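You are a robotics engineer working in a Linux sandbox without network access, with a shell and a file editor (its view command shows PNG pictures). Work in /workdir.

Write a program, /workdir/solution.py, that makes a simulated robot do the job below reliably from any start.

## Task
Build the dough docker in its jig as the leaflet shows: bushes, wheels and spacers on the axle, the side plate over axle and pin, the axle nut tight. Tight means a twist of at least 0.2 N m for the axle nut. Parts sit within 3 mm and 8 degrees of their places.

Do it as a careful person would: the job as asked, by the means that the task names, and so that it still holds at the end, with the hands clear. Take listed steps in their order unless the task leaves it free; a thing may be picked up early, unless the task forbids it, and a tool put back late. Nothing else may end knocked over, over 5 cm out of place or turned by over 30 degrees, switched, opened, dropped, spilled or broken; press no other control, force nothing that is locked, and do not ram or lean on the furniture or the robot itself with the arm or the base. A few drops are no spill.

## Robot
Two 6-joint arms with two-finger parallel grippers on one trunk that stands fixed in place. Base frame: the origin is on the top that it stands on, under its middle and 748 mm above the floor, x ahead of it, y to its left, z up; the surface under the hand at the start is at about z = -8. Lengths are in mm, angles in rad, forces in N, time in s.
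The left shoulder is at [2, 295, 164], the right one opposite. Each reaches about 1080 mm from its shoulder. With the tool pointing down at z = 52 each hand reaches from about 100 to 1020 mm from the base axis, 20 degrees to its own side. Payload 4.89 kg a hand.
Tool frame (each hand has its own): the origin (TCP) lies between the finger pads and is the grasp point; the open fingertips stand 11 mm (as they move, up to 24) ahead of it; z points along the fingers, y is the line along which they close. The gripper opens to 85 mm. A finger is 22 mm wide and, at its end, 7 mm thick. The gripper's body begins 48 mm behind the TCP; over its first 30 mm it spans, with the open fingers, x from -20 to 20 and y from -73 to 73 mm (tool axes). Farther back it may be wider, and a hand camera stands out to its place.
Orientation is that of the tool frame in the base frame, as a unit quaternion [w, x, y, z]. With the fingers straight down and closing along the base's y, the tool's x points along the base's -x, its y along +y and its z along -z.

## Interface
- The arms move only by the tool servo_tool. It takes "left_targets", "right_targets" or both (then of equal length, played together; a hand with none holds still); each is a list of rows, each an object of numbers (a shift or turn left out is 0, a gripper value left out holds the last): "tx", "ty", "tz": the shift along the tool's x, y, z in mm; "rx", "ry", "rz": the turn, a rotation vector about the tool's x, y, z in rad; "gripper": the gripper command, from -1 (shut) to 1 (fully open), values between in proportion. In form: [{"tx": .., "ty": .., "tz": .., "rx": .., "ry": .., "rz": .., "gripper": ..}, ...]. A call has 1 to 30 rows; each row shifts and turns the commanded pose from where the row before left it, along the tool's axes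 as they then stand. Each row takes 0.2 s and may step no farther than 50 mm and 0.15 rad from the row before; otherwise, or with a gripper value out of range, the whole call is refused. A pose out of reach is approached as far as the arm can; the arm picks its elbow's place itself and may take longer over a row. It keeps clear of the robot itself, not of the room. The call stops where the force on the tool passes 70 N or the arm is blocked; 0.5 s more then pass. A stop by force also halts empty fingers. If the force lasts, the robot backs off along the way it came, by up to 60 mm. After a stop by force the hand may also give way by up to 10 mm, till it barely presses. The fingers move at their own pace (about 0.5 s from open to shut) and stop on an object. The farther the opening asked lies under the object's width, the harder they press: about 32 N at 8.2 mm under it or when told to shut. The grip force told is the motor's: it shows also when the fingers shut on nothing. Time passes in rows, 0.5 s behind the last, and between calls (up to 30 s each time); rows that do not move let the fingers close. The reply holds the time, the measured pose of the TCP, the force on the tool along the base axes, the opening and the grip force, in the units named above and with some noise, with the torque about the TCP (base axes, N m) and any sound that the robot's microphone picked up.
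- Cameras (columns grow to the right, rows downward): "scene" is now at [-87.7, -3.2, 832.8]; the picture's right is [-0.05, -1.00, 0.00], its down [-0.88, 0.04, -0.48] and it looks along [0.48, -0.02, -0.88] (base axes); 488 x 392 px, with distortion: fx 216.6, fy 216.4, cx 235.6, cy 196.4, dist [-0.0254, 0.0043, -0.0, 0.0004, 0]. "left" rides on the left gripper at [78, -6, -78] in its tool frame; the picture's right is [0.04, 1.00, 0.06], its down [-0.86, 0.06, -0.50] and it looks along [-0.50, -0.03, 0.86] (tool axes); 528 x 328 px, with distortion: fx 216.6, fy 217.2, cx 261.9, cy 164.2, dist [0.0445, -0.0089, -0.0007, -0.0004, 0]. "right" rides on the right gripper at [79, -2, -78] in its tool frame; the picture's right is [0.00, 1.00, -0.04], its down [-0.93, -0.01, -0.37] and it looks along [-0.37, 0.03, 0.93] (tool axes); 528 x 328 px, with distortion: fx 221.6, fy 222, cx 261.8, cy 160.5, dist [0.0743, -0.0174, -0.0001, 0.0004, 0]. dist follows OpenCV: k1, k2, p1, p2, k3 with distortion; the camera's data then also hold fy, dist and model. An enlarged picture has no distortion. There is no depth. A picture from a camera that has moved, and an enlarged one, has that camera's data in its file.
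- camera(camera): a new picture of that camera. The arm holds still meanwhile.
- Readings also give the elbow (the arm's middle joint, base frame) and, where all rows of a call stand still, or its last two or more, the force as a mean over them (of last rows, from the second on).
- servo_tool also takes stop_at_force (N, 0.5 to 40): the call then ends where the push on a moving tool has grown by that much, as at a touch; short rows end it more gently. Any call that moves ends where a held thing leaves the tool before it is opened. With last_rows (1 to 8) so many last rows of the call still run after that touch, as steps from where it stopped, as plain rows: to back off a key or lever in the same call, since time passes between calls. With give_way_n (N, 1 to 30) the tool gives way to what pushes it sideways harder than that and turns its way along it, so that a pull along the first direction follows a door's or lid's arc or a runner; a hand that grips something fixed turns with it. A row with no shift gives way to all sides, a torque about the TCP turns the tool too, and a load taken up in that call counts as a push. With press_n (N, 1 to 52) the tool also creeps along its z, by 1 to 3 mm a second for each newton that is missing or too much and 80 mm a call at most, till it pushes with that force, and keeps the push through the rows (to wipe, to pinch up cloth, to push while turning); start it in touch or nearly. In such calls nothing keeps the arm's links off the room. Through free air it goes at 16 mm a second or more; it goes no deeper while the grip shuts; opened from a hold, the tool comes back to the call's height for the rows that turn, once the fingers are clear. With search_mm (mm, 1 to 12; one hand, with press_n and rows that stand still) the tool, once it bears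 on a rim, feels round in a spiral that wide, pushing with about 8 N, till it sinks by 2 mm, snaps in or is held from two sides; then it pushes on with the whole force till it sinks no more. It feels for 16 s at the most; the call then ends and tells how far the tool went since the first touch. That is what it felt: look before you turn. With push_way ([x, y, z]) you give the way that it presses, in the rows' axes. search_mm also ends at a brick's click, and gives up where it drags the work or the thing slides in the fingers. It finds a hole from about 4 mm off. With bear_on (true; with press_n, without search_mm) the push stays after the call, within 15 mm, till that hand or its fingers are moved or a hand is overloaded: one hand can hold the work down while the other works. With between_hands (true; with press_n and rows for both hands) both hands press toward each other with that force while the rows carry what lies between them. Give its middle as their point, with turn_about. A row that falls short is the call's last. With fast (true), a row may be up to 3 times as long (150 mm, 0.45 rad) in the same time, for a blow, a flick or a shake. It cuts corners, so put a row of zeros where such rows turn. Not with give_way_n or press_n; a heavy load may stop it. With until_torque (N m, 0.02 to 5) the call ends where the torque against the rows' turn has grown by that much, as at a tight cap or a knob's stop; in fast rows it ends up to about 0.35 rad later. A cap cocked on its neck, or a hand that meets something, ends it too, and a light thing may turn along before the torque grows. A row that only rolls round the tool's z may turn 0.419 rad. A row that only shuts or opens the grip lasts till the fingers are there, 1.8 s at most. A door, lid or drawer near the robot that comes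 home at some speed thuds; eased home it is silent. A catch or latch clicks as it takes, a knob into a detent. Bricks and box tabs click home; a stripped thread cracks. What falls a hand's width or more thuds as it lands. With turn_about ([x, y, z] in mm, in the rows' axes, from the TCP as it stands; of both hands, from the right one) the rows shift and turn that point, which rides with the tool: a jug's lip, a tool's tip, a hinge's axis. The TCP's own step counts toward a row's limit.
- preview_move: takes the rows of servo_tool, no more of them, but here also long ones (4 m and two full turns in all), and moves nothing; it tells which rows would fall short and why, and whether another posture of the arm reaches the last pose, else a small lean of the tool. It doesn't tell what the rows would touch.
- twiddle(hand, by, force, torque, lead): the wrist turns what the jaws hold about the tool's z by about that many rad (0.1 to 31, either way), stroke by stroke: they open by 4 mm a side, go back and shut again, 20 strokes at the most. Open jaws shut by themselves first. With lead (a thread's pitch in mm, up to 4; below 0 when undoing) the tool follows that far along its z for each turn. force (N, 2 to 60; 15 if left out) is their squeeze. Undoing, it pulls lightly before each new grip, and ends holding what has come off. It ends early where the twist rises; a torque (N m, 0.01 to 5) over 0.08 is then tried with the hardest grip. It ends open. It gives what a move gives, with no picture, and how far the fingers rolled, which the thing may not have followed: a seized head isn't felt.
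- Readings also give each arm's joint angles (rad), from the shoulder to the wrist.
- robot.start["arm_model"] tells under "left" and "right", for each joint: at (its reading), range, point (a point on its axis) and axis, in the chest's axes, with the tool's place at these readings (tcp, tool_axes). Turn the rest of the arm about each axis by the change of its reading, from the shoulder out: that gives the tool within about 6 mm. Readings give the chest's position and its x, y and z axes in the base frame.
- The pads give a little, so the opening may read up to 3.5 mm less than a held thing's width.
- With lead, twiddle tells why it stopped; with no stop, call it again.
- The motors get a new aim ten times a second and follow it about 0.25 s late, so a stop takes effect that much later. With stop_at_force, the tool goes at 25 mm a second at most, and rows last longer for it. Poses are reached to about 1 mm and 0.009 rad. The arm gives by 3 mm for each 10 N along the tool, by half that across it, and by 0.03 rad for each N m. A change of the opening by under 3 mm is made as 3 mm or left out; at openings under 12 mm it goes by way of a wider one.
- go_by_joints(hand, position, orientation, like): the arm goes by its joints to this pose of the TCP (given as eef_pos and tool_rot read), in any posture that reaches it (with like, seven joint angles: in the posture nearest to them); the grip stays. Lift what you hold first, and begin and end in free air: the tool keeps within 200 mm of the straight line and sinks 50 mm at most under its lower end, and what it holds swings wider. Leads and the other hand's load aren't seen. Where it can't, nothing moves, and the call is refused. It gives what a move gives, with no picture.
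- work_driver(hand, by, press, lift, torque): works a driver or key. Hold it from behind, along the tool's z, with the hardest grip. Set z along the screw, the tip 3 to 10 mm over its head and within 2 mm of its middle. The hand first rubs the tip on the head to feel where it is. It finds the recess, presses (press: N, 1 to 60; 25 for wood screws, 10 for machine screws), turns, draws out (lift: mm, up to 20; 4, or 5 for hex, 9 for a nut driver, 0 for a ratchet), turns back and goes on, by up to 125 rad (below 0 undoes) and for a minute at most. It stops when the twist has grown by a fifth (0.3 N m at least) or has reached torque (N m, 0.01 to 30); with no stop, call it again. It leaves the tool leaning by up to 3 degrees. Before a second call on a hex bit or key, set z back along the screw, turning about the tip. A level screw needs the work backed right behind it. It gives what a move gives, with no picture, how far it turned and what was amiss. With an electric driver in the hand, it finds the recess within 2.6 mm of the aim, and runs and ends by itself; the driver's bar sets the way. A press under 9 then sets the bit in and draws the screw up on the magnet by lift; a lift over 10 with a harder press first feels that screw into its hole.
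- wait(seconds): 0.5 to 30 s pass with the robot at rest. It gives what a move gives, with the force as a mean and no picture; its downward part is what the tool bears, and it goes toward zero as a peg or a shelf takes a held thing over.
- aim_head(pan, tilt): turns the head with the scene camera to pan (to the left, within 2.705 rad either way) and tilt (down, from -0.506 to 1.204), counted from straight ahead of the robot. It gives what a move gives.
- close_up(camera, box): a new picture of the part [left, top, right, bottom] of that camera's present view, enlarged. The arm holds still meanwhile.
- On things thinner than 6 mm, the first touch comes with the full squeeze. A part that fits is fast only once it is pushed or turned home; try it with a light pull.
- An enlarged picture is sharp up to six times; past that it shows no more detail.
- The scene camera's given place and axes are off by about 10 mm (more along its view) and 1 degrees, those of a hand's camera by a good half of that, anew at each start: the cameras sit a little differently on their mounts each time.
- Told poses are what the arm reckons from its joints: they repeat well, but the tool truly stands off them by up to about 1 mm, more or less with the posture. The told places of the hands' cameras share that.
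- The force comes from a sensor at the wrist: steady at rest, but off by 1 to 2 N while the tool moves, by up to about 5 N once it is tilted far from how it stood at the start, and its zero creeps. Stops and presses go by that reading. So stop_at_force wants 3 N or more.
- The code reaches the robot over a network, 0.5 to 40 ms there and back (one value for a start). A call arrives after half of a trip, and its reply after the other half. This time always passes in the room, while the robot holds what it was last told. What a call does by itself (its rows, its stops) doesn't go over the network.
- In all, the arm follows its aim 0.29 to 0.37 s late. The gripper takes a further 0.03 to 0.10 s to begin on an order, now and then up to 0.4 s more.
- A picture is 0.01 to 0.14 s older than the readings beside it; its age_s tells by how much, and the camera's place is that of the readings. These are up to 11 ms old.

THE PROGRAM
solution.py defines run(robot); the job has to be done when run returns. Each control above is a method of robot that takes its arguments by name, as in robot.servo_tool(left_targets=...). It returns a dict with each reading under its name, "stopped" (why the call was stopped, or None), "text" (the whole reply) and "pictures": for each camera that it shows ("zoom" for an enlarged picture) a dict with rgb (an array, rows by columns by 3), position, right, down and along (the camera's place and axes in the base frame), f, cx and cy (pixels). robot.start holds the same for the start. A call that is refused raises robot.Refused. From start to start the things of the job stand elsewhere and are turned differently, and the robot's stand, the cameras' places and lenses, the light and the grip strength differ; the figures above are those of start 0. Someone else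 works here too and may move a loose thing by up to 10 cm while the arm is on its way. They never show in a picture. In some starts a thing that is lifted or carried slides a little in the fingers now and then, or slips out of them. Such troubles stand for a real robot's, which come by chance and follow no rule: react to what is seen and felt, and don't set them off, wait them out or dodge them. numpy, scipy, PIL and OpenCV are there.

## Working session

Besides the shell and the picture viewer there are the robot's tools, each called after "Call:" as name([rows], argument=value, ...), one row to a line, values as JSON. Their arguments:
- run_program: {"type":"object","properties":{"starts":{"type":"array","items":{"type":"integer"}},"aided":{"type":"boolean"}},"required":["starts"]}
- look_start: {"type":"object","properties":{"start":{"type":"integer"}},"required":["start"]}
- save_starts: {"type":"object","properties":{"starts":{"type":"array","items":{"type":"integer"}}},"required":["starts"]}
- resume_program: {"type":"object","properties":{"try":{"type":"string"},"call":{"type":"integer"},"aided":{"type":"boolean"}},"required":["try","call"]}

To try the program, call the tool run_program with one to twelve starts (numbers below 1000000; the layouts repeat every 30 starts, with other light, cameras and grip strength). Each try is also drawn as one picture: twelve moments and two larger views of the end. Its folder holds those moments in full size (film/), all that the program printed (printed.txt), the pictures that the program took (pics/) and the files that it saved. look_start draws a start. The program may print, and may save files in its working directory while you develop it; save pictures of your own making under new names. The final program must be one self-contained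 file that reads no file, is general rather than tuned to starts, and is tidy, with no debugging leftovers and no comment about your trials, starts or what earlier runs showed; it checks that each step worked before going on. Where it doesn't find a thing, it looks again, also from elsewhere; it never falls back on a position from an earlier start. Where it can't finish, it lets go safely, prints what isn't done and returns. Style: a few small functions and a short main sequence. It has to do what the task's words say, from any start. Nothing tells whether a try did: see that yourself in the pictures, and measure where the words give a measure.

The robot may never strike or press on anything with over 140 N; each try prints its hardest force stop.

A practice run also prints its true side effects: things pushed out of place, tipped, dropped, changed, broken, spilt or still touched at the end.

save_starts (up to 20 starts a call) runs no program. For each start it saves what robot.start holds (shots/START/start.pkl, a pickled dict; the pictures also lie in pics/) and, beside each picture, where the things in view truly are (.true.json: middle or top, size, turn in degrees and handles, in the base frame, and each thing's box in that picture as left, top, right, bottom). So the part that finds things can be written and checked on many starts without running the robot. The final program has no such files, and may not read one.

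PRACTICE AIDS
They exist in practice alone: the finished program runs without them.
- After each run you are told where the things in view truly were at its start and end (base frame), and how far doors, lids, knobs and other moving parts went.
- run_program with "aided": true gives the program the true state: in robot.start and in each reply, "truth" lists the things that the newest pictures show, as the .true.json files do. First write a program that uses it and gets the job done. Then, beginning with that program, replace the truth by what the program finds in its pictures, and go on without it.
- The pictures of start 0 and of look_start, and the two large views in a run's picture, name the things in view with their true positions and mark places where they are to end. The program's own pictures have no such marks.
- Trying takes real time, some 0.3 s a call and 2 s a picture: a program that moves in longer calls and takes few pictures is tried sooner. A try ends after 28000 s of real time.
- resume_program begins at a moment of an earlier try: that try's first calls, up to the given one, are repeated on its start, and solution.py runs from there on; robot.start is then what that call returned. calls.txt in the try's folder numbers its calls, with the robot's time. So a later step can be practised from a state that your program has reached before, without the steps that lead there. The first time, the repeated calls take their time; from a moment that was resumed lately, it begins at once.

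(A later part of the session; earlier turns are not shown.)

View /tmp/m.png

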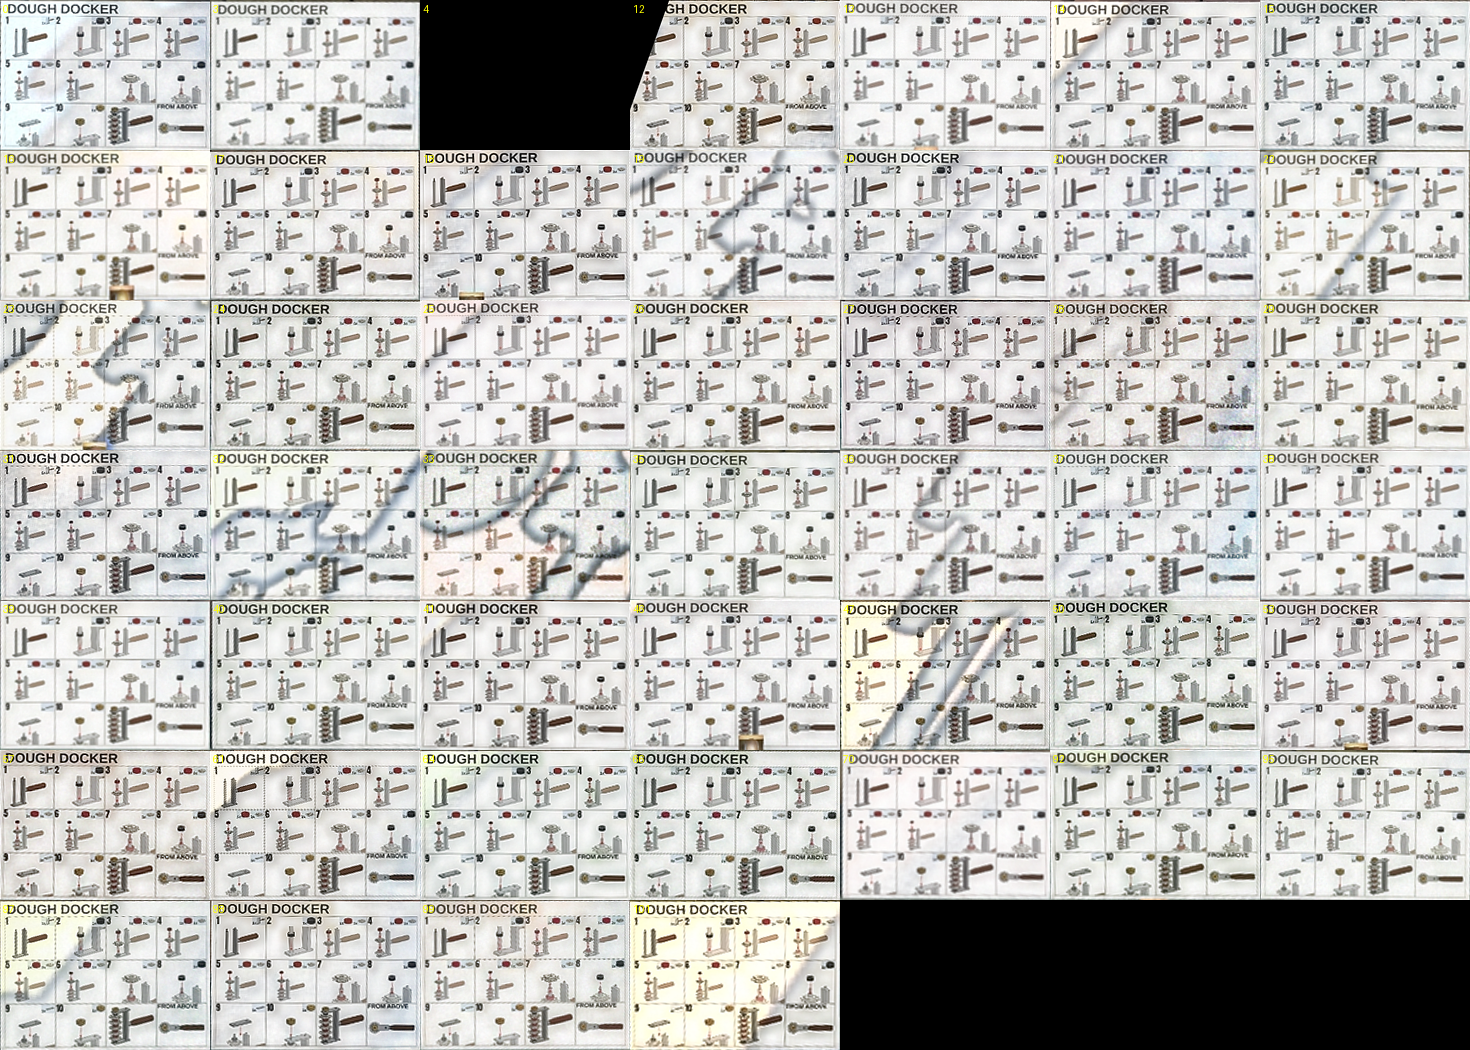

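Call:
run_program(starts=[3120,4231,5342,6453,7564,8675,9786,10897,11918,12939,13960,14981])

```text
start 3120: the program ran to its end; ended at 1006 s after 565 calls; force stops 0; side effects: none; picture: runs/033_start3120/film.png
truly, at the start (base frame, mm): end bush middle [414.0, -274.0, -3.0], turned -53.0 degrees; pin wheel middle [125.0, -65.0, -1.0], turned -32.0 degrees; spacer ring middle [178.0, -6.0, -3.0], turned -53.0 degrees; pin wheel middle [408.0, 178.0, -1.0], turned 2.0 degrees; spacer ring middle [222.0, 307.0, -3.0], turned 155.0 degrees; spacer ring middle [206.0, -205.0, -3.0], turned -18.0 degrees; pin wheel middle [225.0, 121.0, -1.0], turned 129.0 degrees; spacer ring middle [467.0, -203.0, -3.0], turned -11.0 degrees; pin wheel middle [439.0, 64.0, -1.0], turned 105.0 degrees; side plate middle [250.0, 43.0, -5.0], turned -99.0 degrees; axle nut middle [149.0, -218.0, -1.0], turned -153.0 degrees; leaflet middle [633.0, -32.0, 126.0], turned -93.0 degrees; docker frame middle [335.0, -71.0, 81.0], turned -96.0 degrees
truly, at the end (base frame, mm): end bush middle [251.0, -62.0, 17.0], turned -6.0 degrees; pin wheel middle [252.0, -62.0, 98.0], turned -69.0 degrees; pin wheel middle [251.0, -62.0, 29.0], turned -10.0 degrees; pin wheel middle [252.0, -62.0, 121.0], turned -159.0 degrees; pin wheel middle [252.0, -62.0, 75.0], turned 166.0 degrees; spacer ring middle [251.0, -62.0, 40.0], turned -10.0 degrees; pin wheel middle [251.0, -62.0, 52.0], turned 111.0 degrees; end bush middle [252.0, -62.0, 132.0], turned 171.0 degrees; side plate middle [277.0, -65.0, 141.0], turned -6.0 degrees; axle nut middle [251.0, -62.0, 151.0], turned 71.0 degrees
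step 13: the spacer is not where it was seen
real 2132 s, 565 calls, 166 pics

start 4231: the program ran to its end; ended at 994 s after 575 calls; force stops 16, the hardest at 110 N; side effects: docker frame tipped; docker frame was pushed out of place; docker frame is out of what held it; docker wheel3 was dropped, not set down; picture: runs/033_start4231/film.png
truly, at the start (base frame, mm): pin wheel middle [383.0, 175.0, 5.0], turned -147.0 degrees; spacer ring middle [201.0, -41.0, 3.0], turned -176.0 degrees; pin wheel middle [249.0, -151.0, 5.0], turned 42.0 degrees; spacer ring middle [459.0, -432.0, 3.0], turned -49.0 degrees; pin wheel middle [95.0, 165.0, 5.0], turned 80.0 degrees; spacer ring middle [352.0, -157.0, 3.0], turned -138.0 degrees; pin wheel middle [243.0, 337.0, 5.0], turned -177.0 degrees; spacer ring middle [216.0, 21.0, 3.0], turned -57.0 degrees; pin wheel middle [321.0, 53.0, 5.0], turned -175.0 degrees; end bush middle [383.0, -432.0, 3.0], turned -23.0 degrees; side plate middle [281.0, -391.0, 0.0], turned 36.0 degrees; axle nut middle [233.0, -293.0, 5.0], turned 6.0 degrees; leaflet middle [636.0, 2.0, 141.0], turned -77.0 degrees; docker frame middle [363.0, -62.0, 86.0], turned -86.0 degrees
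truly, at the end (base frame, mm): pin wheel middle [164.0, 140.0, 26.0], turned 91.0 degrees; spacer ring middle [78.0, -193.0, 3.0], turned -21.0 degrees; pin wheel middle [299.0, -75.0, 28.0], turned -179.0 degrees; spacer ring middle [178.0, 140.0, 24.0], turned -63.0 degrees; pin wheel middle [288.0, -20.0, 20.0], turned 106.0 degrees; spacer ring middle [211.0, 142.0, 19.0], turned 98.0 degrees; pin wheel middle [261.0, 9.0, 5.0], turned -177.0 degrees; pin wheel middle [190.0, 141.0, 23.0], turned 93.0 degrees; end bush middle [153.0, 139.0, 28.0], turned -84.0 degrees; side plate middle [281.0, -391.0, 0.0], turned 36.0 degrees; axle nut middle [233.0, -293.0, 5.0], turned 6.0 degrees; wooden rest middle [452.0, -226.0, 5.0], turned -55.0 degrees
hand): the force on the tool passed its limit at 86 N (the readings are from after the stop); the commanded pose is now the measured one
step 6: stopped in row 2 (right hand): the force on the tool passed its limit at 94 N (the readings are from after the stop); the commanded pose is now the measured one
step 6: stopped in row 2 (right hand): the force on the tool passed its limit at 107 N (the readings are from after the stop); the commanded pose is now the measured one
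step 6: stopped in row 2 (right hand): the force on the tool passed its limit at 100 N (the readings are from after the stop); the commanded pose is now the measured one
step 6: stopped in row 2 (right hand): the force on the tool passed its limit at 100 N (the readings are from after the stop); the commanded pose is now the measured one
step 6: stopped in row 2 (right hand): the force on the tool passed its limit at 110 N (the readings are from after the stop); the commanded pose is now the measured one
step 6: stopped in row 2 (right hand): the force on the tool passed its limit at 84 N (the readings are from after the stop); the commanded pose is now the measured one
step 6: stopped in row 2 (right hand): the force on the tool passed its limit at 84 N (the readings are from after the stop); the commanded pose is now the measured one
step 6: stopped in row 2 (right hand): the force on the tool passed its limit at 99 N (the readings are from after the stop); the commanded pose is now the measured one
step 6: stopped in row 2 (right hand): the force on the tool passed its limit at 83 N (the readings are from after the stop); the commanded pose is now the measured one
step 6: stopped in row 2 (right hand): the force on the tool passed its limit at 86 N (the readings are from after the stop); the commanded pose is now the measured one
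step 6: stopped in row 2 (right hand): the force on the tool passed its limit at 84 N (the readings are from after the stop); the commanded pose is now the measured one
step 6: stopped in row 2 (right hand): the force on the tool passed its limit at 86 N (the readings are from after the stop); the commanded pose is now the measured one
step 6: the wheel is not where it was seen
step 6: the fingers missed the wheel
step 6: the fingers missed the wheel
step 6: the fingers missed the wheel
step 6: the fingers missed the wheel
Stopped: the wheel could not be fitted. Not fitted: wheel, spacer, wheel, spacer, wheel, bush, plate, nut.
real 1816 s, 575 calls, 195 pics

start 5342: the program ran to its end; ended at 878 s after 470 calls; force stops 0; side effects: none; picture: runs/033_start5342/film.png
truly, at the start (base frame, mm): end bush middle [367.0, 293.0, 0.0], turned -172.0 degrees; pin wheel middle [143.0, -170.0, 2.0], turned 46.0 degrees; pin wheel middle [437.0, 74.0, 2.0], turned 151.0 degrees; spacer ring middle [310.0, 155.0, 0.0], turned -115.0 degrees; pin wheel middle [258.0, -166.0, 2.0], turned 85.0 degrees; spacer ring middle [16.0, -178.0, 0.0], turned 123.0 degrees; pin wheel middle [326.0, -170.0, 2.0], turned -109.0 degrees; pin wheel middle [382.0, 188.0, 2.0], turned -115.0 degrees; side plate middle [221.0, 4.0, -2.0], turned -157.0 degrees; axle nut middle [326.0, -307.0, 3.0], turned -81.0 degrees; leaflet middle [616.0, -142.0, 119.0], turned -99.0 degrees; docker frame middle [361.0, -92.0, 83.0], turned -101.0 degrees; wooden rest middle [393.0, -268.0, 3.0], turned -47.0 degrees
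truly, at the end (base frame, mm): end bush middle [278.0, -76.0, 20.0], turned 159.0 degrees; pin wheel middle [278.0, -76.0, 77.0], turned 18.0 degrees; pin wheel middle [279.0, -76.0, 54.0], turned 151.0 degrees; spacer ring middle [279.0, -76.0, 43.0], turned -115.0 degrees; pin wheel middle [279.0, -76.0, 100.0], turned 70.0 degrees; pin wheel middle [279.0, -76.0, 122.0], turned 124.0 degrees; pin wheel middle [278.0, -76.0, 31.0], turned -128.0 degrees; end bush middle [279.0, -76.0, 134.0], turned 60.0 degrees; side plate middle [303.0, -81.0, 143.0], turned 169.0 degrees; axle nut middle [279.0, -76.0, 152.0], turned 133.0 degrees; leaflet middle [616.0, -142.0, 119.0], turned -99.0 degrees; wooden rest middle [393.0, -268.0, 3.0], turned -47.0 degrees
step 8: the fingers missed the wheel
real 1672 s, 470 calls, 120 pics

start 6453: the program ran to its end; ended at 899 s after 479 calls; force stops 0; side effects: none; picture: runs/033_start6453/film.png
truly, at the start (base frame, mm): end bush middle [514.0, -293.0, 0.0], turned 47.0 degrees; pin wheel middle [347.0, 101.0, 2.0], turned -38.0 degrees; spacer ring middle [281.0, -128.0, 0.0], turned 85.0 degrees; pin wheel middle [393.0, 36.0, 2.0], turned -112.0 degrees; spacer ring middle [313.0, -230.0, 0.0], turned 95.0 degrees; pin wheel middle [224.0, 118.0, 2.0], turned 7.0 degrees; spacer ring middle [495.0, -168.0, 0.0], turned 103.0 degrees; pin wheel middle [460.0, 142.0, 2.0], turned -126.0 degrees; spacer ring middle [313.0, -170.0, 0.0], turned 171.0 degrees; pin wheel middle [263.0, 258.0, 2.0], turned -126.0 degrees; side plate middle [370.0, -407.0, -2.0], turned 162.0 degrees; axle nut middle [205.0, -136.0, 3.0], turned 159.0 degrees; docker frame middle [355.0, -61.0, 86.0], turned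 -89.0 degrees; leaflet middle [643.0, -6.0, 125.0], turned -85.0 degrees; wooden rest middle [420.0, -206.0, 3.0], turned -76.0 degrees
truly, at the end (base frame, mm): end bush middle [269.0, -63.0, 21.0], turned 41.0 degrees; pin wheel middle [270.0, -63.0, 56.0], turned -26.0 degrees; pin wheel middle [270.0, -63.0, 80.0], turned -7.0 degrees; spacer ring middle [270.0, -63.0, 68.0], turned 64.0 degrees; pin wheel middle [269.0, -63.0, 33.0], turned -4.0 degrees; spacer ring middle [270.0, -63.0, 44.0], turned 109.0 degrees; pin wheel middle [270.0, -63.0, 127.0], turned -117.0 degrees; spacer ring middle [270.0, -63.0, 91.0], turned -171.0 degrees; pin wheel middle [270.0, -63.0, 103.0], turned 117.0 degrees; end bush middle [270.0, -63.0, 138.0], turned -88.0 degrees; side plate middle [295.0, -62.0, 148.0], turned -179.0 degrees; axle nut middle [269.0, -63.0, 157.0], turned 118.0 degrees; wooden rest middle [420.0, -206.0, 3.0], turned -76.0 degrees
step 2: the wheel slipped out of the fingers
real 1906 s, 479 calls, 123 pics

start 7564: the program ran to its end; ended at 1125 s after 536 calls; force stops 0; side effects: none; picture: runs/033_start7564/film.png
truly, at the start (base frame, mm): pin wheel middle [173.0, 48.0, 5.0], turned 61.0 degrees; spacer ring middle [328.0, 33.0, 3.0], turned 10.0 degrees; pin wheel middle [474.0, 31.0, 5.0], turned 172.0 degrees; spacer ring middle [512.0, -335.0, 3.0], turned 38.0 degrees; pin wheel middle [250.0, 220.0, 5.0], turned -139.0 degrees; spacer ring middle [437.0, -230.0, 3.0], turned -74.0 degrees; pin wheel middle [499.0, 152.0, 5.0], turned 171.0 degrees; spacer ring middle [289.0, -165.0, 3.0], turned 114.0 degrees; pin wheel middle [396.0, 176.0, 5.0], turned 135.0 degrees; side plate middle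 [189.0, 84.0, 0.0], turned 165.0 degrees; axle nut middle [204.0, -120.0, 5.0], turned -37.0 degrees; leaflet middle [664.0, 10.0, 139.0], turned -101.0 degrees; docker frame middle [371.0, -47.0, 87.0], turned -102.0 degrees
truly, at the end (base frame, mm): end bush middle [288.0, -31.0, 140.0], turned 152.0 degrees; pin wheel middle [287.0, -30.0, 128.0], turned -22.0 degrees; pin wheel middle [288.0, -30.0, 104.0], turned -111.0 degrees; spacer ring middle [287.0, -30.0, 46.0], turned 17.0 degrees; pin wheel middle [287.0, -31.0, 35.0], turned -163.0 degrees; spacer ring middle [287.0, -30.0, 70.0], turned -68.0 degrees; pin wheel middle [287.0, -30.0, 58.0], turned 177.0 degrees; pin wheel middle [287.0, -30.0, 81.0], turned 126.0 degrees; side plate middle [312.0, -35.0, 149.0], turned 168.0 degrees; axle nut middle [287.0, -31.0, 158.0], turned -3.0 degrees
step 4: the fingers missed the wheel
real 2475 s, 536 calls, 162 pics

start 8675: the program ran to its end; ended at 1112 s after 587 calls; force stops 0; side effects: none; picture: runs/033_start8675/film.png
truly, at the start (base frame, mm): pin wheel middle [168.0, 7.0, 2.0], turned 102.0 degrees; spacer ring middle [-7.0, -247.0, 0.0], turned -111.0 degrees; pin wheel middle [396.0, -227.0, 2.0], turned 73.0 degrees; spacer ring middle [347.0, -335.0, 0.0], turned 90.0 degrees; pin wheel middle [290.0, 64.0, 2.0], turned -52.0 degrees; spacer ring middle [263.0, -145.0, 0.0], turned 24.0 degrees; pin wheel middle [194.0, 292.0, 2.0], turned -145.0 degrees; pin wheel middle [279.0, 199.0, 2.0], turned -2.0 degrees; side plate middle [212.0, -240.0, -3.0], turned 0.0 degrees; axle nut middle [70.0, -125.0, 2.0], turned -101.0 degrees; leaflet middle [555.0, -7.0, 131.0], turned -91.0 degrees; wooden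 rest middle [305.0, -241.0, 2.0], turned -92.0 degrees; docker frame middle [269.0, -80.0, 86.0], turned -92.0 degrees
truly, at the end (base frame, mm): pin wheel middle [181.0, -76.0, 104.0], turned 115.0 degrees; pin wheel middle [181.0, -76.0, 32.0], turned 60.0 degrees; pin wheel middle [181.0, -76.0, 80.0], turned -48.0 degrees; pin wheel middle [181.0, -76.0, 128.0], turned -156.0 degrees; pin wheel middle [182.0, -76.0, 56.0], turned 6.0 degrees; end bush middle [182.0, -76.0, 139.0], turned -115.0 degrees; side plate middle [207.0, -78.0, 149.0], turned -2.0 degrees; axle nut middle [182.0, -76.0, 159.0], turned 4.0 degrees
real 2073 s, 587 calls, 149 pics

start 9786: the program ran to its end; ended at 1065 s after 580 calls; force stops 0; side effects: none; picture: runs/033_start9786/film.png
truly, at the start (base frame, mm): pin wheel middle [72.0, 193.0, -1.0], turned 173.0 degrees; spacer ring middle [342.0, 199.0, -3.0], turned 80.0 degrees; pin wheel middle [212.0, -224.0, -1.0], turned -65.0 degrees; spacer ring middle [170.0, -96.0, -3.0], turned -78.0 degrees; pin wheel middle [253.0, 532.0, -1.0], turned -138.0 degrees; spacer ring middle [161.0, 171.0, -3.0], turned 116.0 degrees; pin wheel middle [359.0, 341.0, -1.0], turned 84.0 degrees; pin wheel middle [342.0, -207.0, -1.0], turned 173.0 degrees; side plate middle [404.0, 212.0, -6.0], turned -112.0 degrees; axle nut middle [211.0, 223.0, -1.0], turned -163.0 degrees; docker frame middle [351.0, 81.0, 78.0], turned -104.0 degrees; leaflet middle [603.0, -43.0, 118.0], turned -95.0 degrees
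truly, at the end (base frame, mm): pin wheel middle [272.0, 101.0, 73.0], turned 157.0 degrees; spacer ring middle [272.0, 101.0, 39.0], turned 60.0 degrees; pin wheel middle [272.0, 101.0, 95.0], turned -77.0 degrees; pin wheel middle [272.0, 101.0, 118.0], turned -168.0 degrees; pin wheel middle [272.0, 101.0, 28.0], turned 48.0 degrees; pin wheel middle [272.0, 101.0, 50.0], turned 176.0 degrees; end bush middle [272.0, 101.0, 129.0], turned 66.0 degrees; side plate middle [296.0, 94.0, 138.0], turned 167.0 degrees; axle nut middle [272.0, 101.0, 147.0], turned 151.0 degrees
step 1: the fingers missed the bush
real 2005 s, 580 calls, 167 pics

start 10897: the program ran to its end; ended at 1030 s after 564 calls; force stops 0; side effects: none; picture: runs/033_start10897/film.png
truly, at the start (base frame, mm): pin wheel middle [174.0, 104.0, 7.0], turned -157.0 degrees; pin wheel middle [330.0, -185.0, 7.0], turned 92.0 degrees; spacer ring middle [447.0, -323.0, 5.0], turned 51.0 degrees; pin wheel middle [206.0, 213.0, 7.0], turned -176.0 degrees; pin wheel middle [437.0, 281.0, 7.0], turned -23.0 degrees; pin wheel middle [384.0, 76.0, 7.0], turned 128.0 degrees; end bush middle [465.0, -74.0, 5.0], turned 28.0 degrees; side plate middle [297.0, -359.0, 2.0], turned 160.0 degrees; axle nut middle [365.0, -250.0, 7.0], turned 119.0 degrees; leaflet middle [627.0, -74.0, 140.0], turned -86.0 degrees; docker frame middle [339.0, -21.0, 91.0], turned -84.0 degrees; wooden rest middle [453.0, -171.0, 24.0], turned -79.0 degrees
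truly, at the end (base frame, mm): pin wheel middle [253.0, -30.0, 85.0], turned -149.0 degrees; pin wheel middle [253.0, -30.0, 61.0], turned 125.0 degrees; spacer ring middle [253.0, -30.0, 49.0], turned 53.0 degrees; pin wheel middle [253.0, -30.0, 132.0], turned 176.0 degrees; pin wheel middle [253.0, -29.0, 38.0], turned -40.0 degrees; pin wheel middle [253.0, -30.0, 109.0], turned -165.0 degrees; end bush middle [253.0, -30.0, 144.0], turned -109.0 degrees; side plate middle [279.0, -27.0, 154.0], turned 5.0 degrees; axle nut middle [253.0, -30.0, 163.0], turned -11.0 degrees; wooden rest middle [453.0, -171.0, 24.0], turned -79.0 degrees
step 4: the fingers missed the wheel
real 1993 s, 564 calls, 166 pics

start 11918: the program ran to its end; ended at 834 s after 442 calls; force stops 0; side effects: none; picture: runs/033_start11918/film.png
truly, at the start (base frame, mm): 
truly, at the end (base frame, mm): 
real 1677 s, 442 calls, 101 pics

start 12939: the program ran to its end; ended at 1061 s after 574 calls; force stops 0; side effects: none; picture: runs/033_start12939/film.png
truly, at the start (base frame, mm): pin wheel middle [493.0, 28.0, 3.0], turned 162.0 degrees; spacer ring middle [426.0, -296.0, 2.0], turned 40.0 degrees; pin wheel middle [216.0, -50.0, 3.0], turned 165.0 degrees; spacer ring middle [519.0, -91.0, 2.0], turned 6.0 degrees; pin wheel middle [442.0, -154.0, 3.0], turned 96.0 degrees; spacer ring middle [550.0, 155.0, 2.0], turned -57.0 degrees; pin wheel middle [346.0, 259.0, 3.0], turned -135.0 degrees; spacer ring middle [206.0, 224.0, 2.0], turned -9.0 degrees; pin wheel middle [208.0, 82.0, 3.0], turned 65.0 degrees; end bush middle [168.0, -78.0, 2.0], turned 58.0 degrees; side plate middle [355.0, 65.0, -1.0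], turned 23.0 degrees; axle nut middle [475.0, -199.0, 4.0], turned -139.0 degrees; leaflet middle [670.0, -87.0, 138.0], turned -104.0 degrees; docker frame middle [377.0, -59.0, 85.0], turned -100.0 degrees
truly, at the end (base frame, mm): end bush middle [294.0, -44.0, 136.0], turned 165.0 degrees; pin wheel middle [295.0, -44.0, 79.0], turned -164.0 degrees; pin wheel middle [294.0, -44.0, 125.0], turned 159.0 degrees; spacer ring middle [294.0, -44.0, 113.0], turned -13.0 degrees; pin wheel middle [294.0, -44.0, 102.0], turned -1.0 degrees; spacer ring middle [295.0, -44.0, 67.0], turned -70.0 degrees; pin wheel middle [295.0, -44.0, 33.0], turned -163.0 degrees; pin wheel middle [294.0, -44.0, 56.0], turned 71.0 degrees; side plate middle [319.0, -49.0, 145.0], turned -10.0 degrees; axle nut middle [295.0, -44.0, 155.0], turned 37.0 degrees
step 7: the fingers missed the spacer
real 2157 s, 574 calls, 184 pics

start 13960: the program ran to its end; ended at 923 s after 488 calls; force stops 0; side effects: none; picture: runs/033_start13960/film.png
truly, at the start (base frame, mm): end bush middle [494.0, -19.0, 4.0], turned -88.0 degrees; pin wheel middle [201.0, -159.0, 6.0], turned -31.0 degrees; spacer ring middle [240.0, 180.0, 4.0], turned -39.0 degrees; pin wheel middle [298.0, -81.0, 6.0], turned -172.0 degrees; spacer ring middle [348.0, 222.0, 4.0], turned 130.0 degrees; spacer ring middle [389.0, -16.0, 4.0], turned -5.0 degrees; pin wheel middle [423.0, 232.0, 6.0], turned 41.0 degrees; spacer ring middle [383.0, -315.0, 4.0], turned -149.0 degrees; pin wheel middle [167.0, 193.0, 6.0], turned 131.0 degrees; side plate middle [244.0, -108.0, 2.0], turned 124.0 degrees; axle nut middle [301.0, -178.0, 7.0], turned 30.0 degrees; leaflet middle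 [617.0, 187.0, 124.0], turned -73.0 degrees; docker frame middle [355.0, 65.0, 86.0], turned -81.0 degrees; wooden rest middle [437.0, -129.0, 7.0], turned -109.0 degrees
truly, at the end (base frame, mm): end bush middle [274.0, 52.0, 24.0], turned -87.0 degrees; pin wheel middle [274.0, 52.0, 58.0], turned -20.0 degrees; pin wheel middle [274.0, 52.0, 80.0], turned -178.0 degrees; pin wheel middle [274.0, 52.0, 125.0], turned -106.0 degrees; pin wheel middle [275.0, 52.0, 35.0], turned 36.0 degrees; pin wheel middle [274.0, 52.0, 103.0], turned 163.0 degrees; end bush middle [274.0, 52.0, 136.0], turned -114.0 degrees; side plate middle [298.0, 55.0, 145.0], turned -170.0 degrees; axle nut middle [274.0, 52.0, 155.0], turned 28.0 degrees; leaflet middle [617.0, 187.0, 124.0], turned -73.0 degrees
real 1907 s, 488 calls, 138 pics

start 14981: the program ran to its end; ended at 907 s after 474 calls; force stops 0; side effects: none; picture: runs/033_start14981/film.png
truly, at the start (base frame, mm): end bush middle [331.0, -115.0, 0.0], turned 102.0 degrees; pin wheel middle [94.0, 62.0, 2.0], turned 127.0 degrees; spacer ring middle [415.0, 111.0, 0.0], turned 57.0 degrees; pin wheel middle [134.0, 217.0, 2.0], turned -122.0 degrees; spacer ring middle [118.0, -215.0, 0.0], turned 139.0 degrees; pin wheel middle [427.0, 267.0, 2.0], turned -36.0 degrees; spacer ring middle [485.0, -78.0, 0.0], turned 70.0 degrees; pin wheel middle [364.0, 330.0, 2.0], turned 25.0 degrees; pin wheel middle [315.0, 171.0, 2.0], turned 61.0 degrees; side plate middle [344.0, 66.0, -2.0], turned -176.0 degrees; axle nut middle [328.0, -167.0, 3.0], turned 111.0 degrees; leaflet middle [638.0, 57.0, 119.0], turned -84.0 degrees; docker frame middle [347.0, -5.0, 86.0], turned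 -84.0 degrees; wooden rest middle [414.0, -180.0, 2.0], turned -85.0 degrees
truly, at the end (base frame, mm): end bush middle [261.0, -13.0, 139.0], turned 17.0 degrees; pin wheel middle [261.0, -13.0, 103.0], turned 159.0 degrees; spacer ring middle [261.0, -13.0, 68.0], turned 29.0 degrees; pin wheel middle [261.0, -13.0, 127.0], turned -110.0 degrees; pin wheel middle [261.0, -13.0, 56.0], turned -19.0 degrees; spacer ring middle [261.0, -13.0, 92.0], turned 7.0 degrees; pin wheel middle [261.0, -13.0, 33.0], turned 32.0 degrees; pin wheel middle [261.0, -13.0, 80.0], turned 69.0 degrees; side plate middle [286.0, -11.0, 148.0], turned -174.0 degrees; axle nut middle [261.0, -13.0, 158.0], turned -18.0 degrees
step 9: the spacer slipped out of the fingers
real 1754 s, 474 calls, 119 pics
```

```bash
cd /workdir; head -8 runs/033_start4231/printed.txt | cut -c1-160; grep -v preview runs/033_start4231/log.txt | awk '/> build \(5\)/{s=1} s' | grep -v "^[<>] \(locate\|find_rider\)" | head -70 | cut -c1-230
```

```text
step 6: the wheel does not go on
step 6: stopped in row 10 (right hand): the force on the tool passed its limit at 84 N (the readings are from after the stop); the commanded pose is now the mea
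step 6: stopped in row 2 (right hand): the force on the tool passed its limit at 105 N (the readings are from after the stop); the commanded pose is now the mea
step 6: stopped in row 2 (right hand): the force on the tool passed its limit at 87 N (the readings are from after the stop); the commanded pose is now the meas
step 6: stopped in row 2 (right hand): the force on the tool passed its limit at 86 N (the readings are from after the stop); the commanded pose is now the meas
step 6: stopped in row 2 (right hand): the force on the tool passed its limit at 94 N (the readings are from after the stop); the commanded pose is now the meas
step 6: stopped in row 2 (right hand): the force on the tool passed its limit at 107 N (the readings are from after the stop); the commanded pose is now the mea
step 6: stopped in row 2 (right hand): the force on the tool passed its limit at 100 N (the readings are from after the stop); the commanded pose is now the mea
> build (5)
> approach (((wheel,[96.7 164.8 -2.7 0.15 0.00]),(wheel,[248.9 -150.5 -2.7 0.11 0.00]),(wheel,[244.8 336.6 -2.7 0.04 0.00])))
   206 servo r t317 15  [248.8, -150.8, 91.0] F [-0.1, 1.1, 0.5] gap 34.9 0.1  
   207 servo r t318 1  [248.8, -150.8, 90.9] F [0.1, 0.4, 0.5] gap 64.8 0.2  
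  SIGHT 208 wheel [248.9 -150.5 -2.7 0.11 0.00] -> [0.8 -0.8 0.0 0.11 0.00] ev 0.94 
< approach (right,wheel,[249.7 -151.3 -2.7 0.11 0.00],[249.7 -151.3 19.4 -1.15 0.00],51.0,65.0,True,0.0,0.0) cpu 2.5
> take ((right,wheel,[249.7 -151.3 -2.7 0.11 0.00],[249.7 -151.3 19.4 -1.15 0.00],51.0,65.0,True,0.0,0.0))
   211 servo r t321 1  [250.3, -150.7, 81.1] F [0.3, 0.6, -0.1] gap 64.8 0.1  
   212 servo r t325 19 {'stop_at_force': 6} [250.2, -150.7, 24.3] F [-0.2, 0.0, 0.9] gap 64.8 0.0  
   213 servo r t327 6 {'stop_at_force': 4} [249.4, -151.8, 18.9] F [0.0, 0.0, 0.3] gap 64.8 0.0  
   214 servo r t328 1  [249.3, -151.8, 19.0] F [0.2, -0.2, 0.0] gap 50.8 27.7  
   215 servo r t329 1  [249.3, -151.8, 19.0] F [-0.1, -0.1, 0.1] gap 50.8 35.5  
< take None cpu 0.0
> line_up (right,[280.4 -67.1 73.7 -0.09 0.00])
   216 servo r t330 4  [249.2, -152.1, 99.2] F [0.3, 0.5, -0.2] gap 50.8 35.4  
   218 servo r t334 14  [281.0, -66.2, 205.8] F [0.2, 0.1, -0.2] gap 50.8 34.7  
  SIGHT 219 wheel [280.7 -66.2 184.1 1.16 0.00] -> [1.1 -0.2 0.0 0.55 0.00] ev 0.39 
   220 servo r t335 1  [280.1, -67.4, 186.1] F [0.2, 0.4, 0.3] gap 50.0 30.2  
< line_up [279.6 -66.9 95.4 -0.11 0.00] cpu 0.1
> lower (right,[279.6 -66.9 95.4 -0.11 0.00],64.9)
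   221 servo r t339 22 {'stop_at_force': 9} [279.9, -65.4, 164.2] F [1.4, 8.4, -1.1] gap 28.8 7.9 stopped in row 21 (right hand): the force on the tool changed by as much as was asked 
   222 servo r t341 7 {'stop_at_force': 9} [280.1, -62.8, 165.1] F [0.2, 1.6, 0.6] gap 23.2 36.2 stopped in row 4 (right hand): the force on the tool changed by as much as was asked 
   223 servo r t342 8 {'stop_at_force': 9} [280.2, -62.6, 165.0] F [0.3, 0.6, 0.6] gap 23.2 35.4 stopped in row 5 (right hand): the force on the tool changed by as much as was asked 
   224 servo r t353 2 {'press_n': 8, 'search_mm': 3} [271.2, -59.6, 165.7] F [1.9, -1.3, 10.5] gap 22.8 36.4  ['the right tool went since the first touch: [-8.9, 3.3, 0.7]']
   225 servo r t355 8 {'stop_at_force': 9} [270.7, -59.5, 165.4] F [1.6, 0.5, 0.5] gap 23.2 35.9 stopped in row 5 (right hand): the force on the tool changed by as much as was asked 
!  lower Trouble('the wheel does not go on')
   226 servo r t356 3  [269.7, -59.1, 214.6] F [0.3, 0.0, -2.7] gap 18.8 35.8  
> free_spot ((right,wheel,[248.9 -150.5 -2.7 0.11 0.00],[248.9 -150.5 19.4 -1.15 0.00],51.0,65.0,True,0.0,0.0))
< free_spot ([260.0 90.0 -2.7 1.13 0.00],[260.0 90.0 21.5 -0.12 0.00]) cpu 3.0
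   228 servo r t361 10  [264.7, 94.4, 168.4] F [-0.7, -0.7, 2.8] gap 18.8 35.4 stopped in row 10 (right hand): the force on the tool passed its limit at 84 N (the readings are from after the stop); the commanded pose is now the me
> free_spot ((right,wheel,[248.9 -150.5 -2.7 0.11 0.00],[248.9 -150.5 19.4 -1.15 0.00],51.0,65.0,True,0.0,0.0))
< free_spot ([260.0 90.0 -2.7 1.14 0.00],[260.0 90.0 21.5 -0.12 0.00]) cpu 2.6
   230 servo r t365 2  [266.0, 96.5, 168.2] F [-0.5, 0.1, 3.4] gap 18.8 35.7 stopped in row 2 (right hand): the force on the tool passed its limit at 105 N (the readings are from after the stop); the commanded pose is now the meas
> free_spot ((right,wheel,[248.9 -150.5 -2.7 0.11 0.00],[248.9 -150.5 19.4 -1.15 0.00],51.0,65.0,True,0.0,0.0))
< free_spot ([260.0 90.0 -2.7 1.14 0.00],[260.0 90.0 21.5 -0.11 0.00]) cpu 3.2
   232 servo r t369 2  [266.5, 98.2, 168.1] F [0.1, -0.2, 3.0] gap 19.2 35.1 stopped in row 2 (right hand): the force on the tool passed its limit at 87 N (the readings are from after the stop); the commanded pose is now the measu
> free_spot ((right,wheel,[248.9 -150.5 -2.7 0.11 0.00],[248.9 -150.5 19.4 -1.15 0.00],51.0,65.0,True,0.0,0.0))
< free_spot ([260.0 90.0 -2.7 1.14 0.00],[260.0 90.0 21.5 -0.11 0.00]) cpu 3.2
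   234 servo r t373 2  [268.0, 99.7, 168.3] F [0.1, 0.0, 2.6] gap 19.2 35.9 stopped in row 2 (right hand): the force on the tool passed its limit at 86 N (the readings are from after the stop); the commanded pose is now the measur
> free_spot ((right,wheel,[248.9 -150.5 -2.7 0.11 0.00],[248.9 -150.5 19.4 -1.15 0.00],51.0,65.0,True,0.0,0.0))
< free_spot ([260.0 90.0 -2.7 1.15 0.00],[260.0 90.0 21.5 -0.11 0.00]) cpu 3.1
   236 servo r t377 2  [268.9, 100.9, 168.2] F [-0.2, -0.2, 3.4] gap 19.2 35.9 stopped in row 2 (right hand): the force on the tool passed its limit at 94 N (the readings are from after the stop); the commanded pose is now the mea
> free_spot ((right,wheel,[248.9 -150.5 -2.7 0.11 0.00],[248.9 -150.5 19.4 -1.15 0.00],51.0,65.0,True,0.0,0.0))
< free_spot ([260.0 90.0 -2.7 1.15 0.00],[260.0 90.0 21.5 -0.11 0.00]) cpu 2.8
   238 servo r t381 2  [270.1, 102.4, 167.9] F [-0.4, 0.4, 3.9] gap 19.2 35.9 stopped in row 2 (right hand): the force on the tool passed its limit at 107 N (the readings are from after the stop); the commanded pose is now the mea
> free_spot ((right,wheel,[248.9 -150.5 -2.7 0.11 0.00],[248.9 -150.5 19.4 -1.15 0.00],51.0,65.0,True,0.0,0.0))
< free_spot ([260.0 90.0 -2.7 1.15 0.00],[260.0 90.0 21.5 -0.10 0.00]) cpu 3.1
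   240 servo r t385 2  [271.0, 103.6, 167.8] F [0.0, 0.4, 3.4] gap 19.2 35.5 stopped in row 2 (right hand): the force on the tool passed its limit at 100 N (the readings are from after the stop); the commanded pose is now the meas
> free_spot ((right,wheel,[248.9 -150.5 -2.7 0.11 0.00],[248.9 -150.5 19.4 -1.15 0.00],51.0,65.0,True,0.0,0.0))
< free_spot ([260.0 90.0 -2.7 1.15 0.00],[260.0 90.0 21.5 -0.10 0.00]) cpu 3.5
   242 servo r t390 2  [271.5, 104.2, 167.8] F [0.4, 0.3, 3.0] gap 19.2 35.7 stopped in row 2 (right hand): the force on the tool passed its limit at 100 N (the readings are from after the stop); the commanded pose is now the meas
> free_spot ((right,wheel,[248.9 -150.5 -2.7 0.11 0.00],[248.9 -150.5 19.4 -1.15 0.00],51.0,65.0,True,0.0,0.0))
< free_spot ([260.0 90.0 -2.7 1.15 0.00],[260.0 90.0 21.5 -0.10 0.00]) cpu 3.5
   244 servo r t394 2  [272.0, 104.5, 167.4] F [0.4, 0.1, 4.9] gap 19.2 35.9 stopped in row 2 (right hand): the force on the tool passed its limit at 110 N (the readings are from after the stop); the commanded pose is now the meas
> free_spot ((right,wheel,[248.9 -150.5 -2.7 0.11 0.00],[248.9 -150.5 19.4 -1.15 0.00],51.0,65.0,True,0.0,0.0))
< free_spot ([260.0 90.0 -2.7 1.16 0.00],[260.0 90.0 21.5 -0.10 0.00]) cpu 2.9
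   246 servo r t398 2  [273.3, 105.3, 167.2] F [-0.3, 0.8, 2.4] gap 19.6 36.2 stopped in row 2 (right hand): the force on the tool passed its limit at 84 N (the readings are from after the stop); the commanded pose is now the meas
> free_spot ((right,wheel,[248.9 -150.5 -2.7 0.11 0.00],[248.9 -150.5 19.4 -1.15 0.00],51.0,65.0,True,0.0,0.0))
< free_spot ([260.0 120.0 -2.7 1.16 0.00],[260.0 120.0 21.5 -0.10 0.00]) cpu 2.9
   248 servo r t402 2  [272.1, 116.5, 166.0] F [-1.1, 0.9, 3.4] gap 18.8 35.8 stopped in row 2 (right hand): the force on the tool passed its limit at 84 N (the readings are from after the stop); the commanded pose is now the meas
> free_spot ((right,wheel,[248.9 -150.5 -2.7 0.11 0.00],[248.9 -150.5 19.4 -1.15 0.00],51.0,65.0,True,0.0,0.0))
< free_spot ([260.0 120.0 -2.7 1.17 0.00],[260.0 120.0 21.5 -0.09 0.00]) cpu 2.4
   250 servo r t406 2  [271.3, 125.3, 164.5] F [0.4, 0.3, 3.9] gap 18.8 35.5 stopped in row 2 (right hand): the force on the tool passed its limit at 99 N (the readings are from after the stop); the commanded pose is now the measu
> free_spot ((right,wheel,[248.9 -150.5 -2.7 0.11 0.00],[248.9 -150.5 19.4 -1.15 0.00],51.0,65.0,True,0.0,0.0))
< free_spot ([260.0 120.0 -2.7 1.18 0.00],[260.0 120.0 21.5 -0.08 0.00]) cpu 2.8
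   252 servo r t409 2  [271.2, 129.8, 163.4] F [-0.2, 0.9, 3.9] gap 18.8 35.9 stopped in row 2 (right hand): the force on the tool passed its limit at 83 N (the readings are from after the stop); the commanded pose is now the meas
> free_spot ((right,wheel,[248.9 -150.5 -2.7 0.11 0.00],[248.9 -150.5 19.4 -1.15 0.00],51.0,65.0,True,0.0,0.0))
< free_spot ([260.0 120.0 -2.7 1.18 0.00],[260.0 120.0 21.5 -0.07 0.00]) cpu 2.7
   254 servo r t413 2  [271.4, 133.1, 162.4] F [0.5, 0.9, 5.0] gap 18.8 35.7 stopped in row 2 (right hand): the force on the tool passed its limit at 86 N (the readings are from after the stop); the commanded pose is now the measu
> free_spot ((right,wheel,[248.9 -150.5 -2.7 0.11 0.00],[248.9 -150.5 19.4 -1.15 0.00],51.0,65.0,True,0.0,0.0))
```

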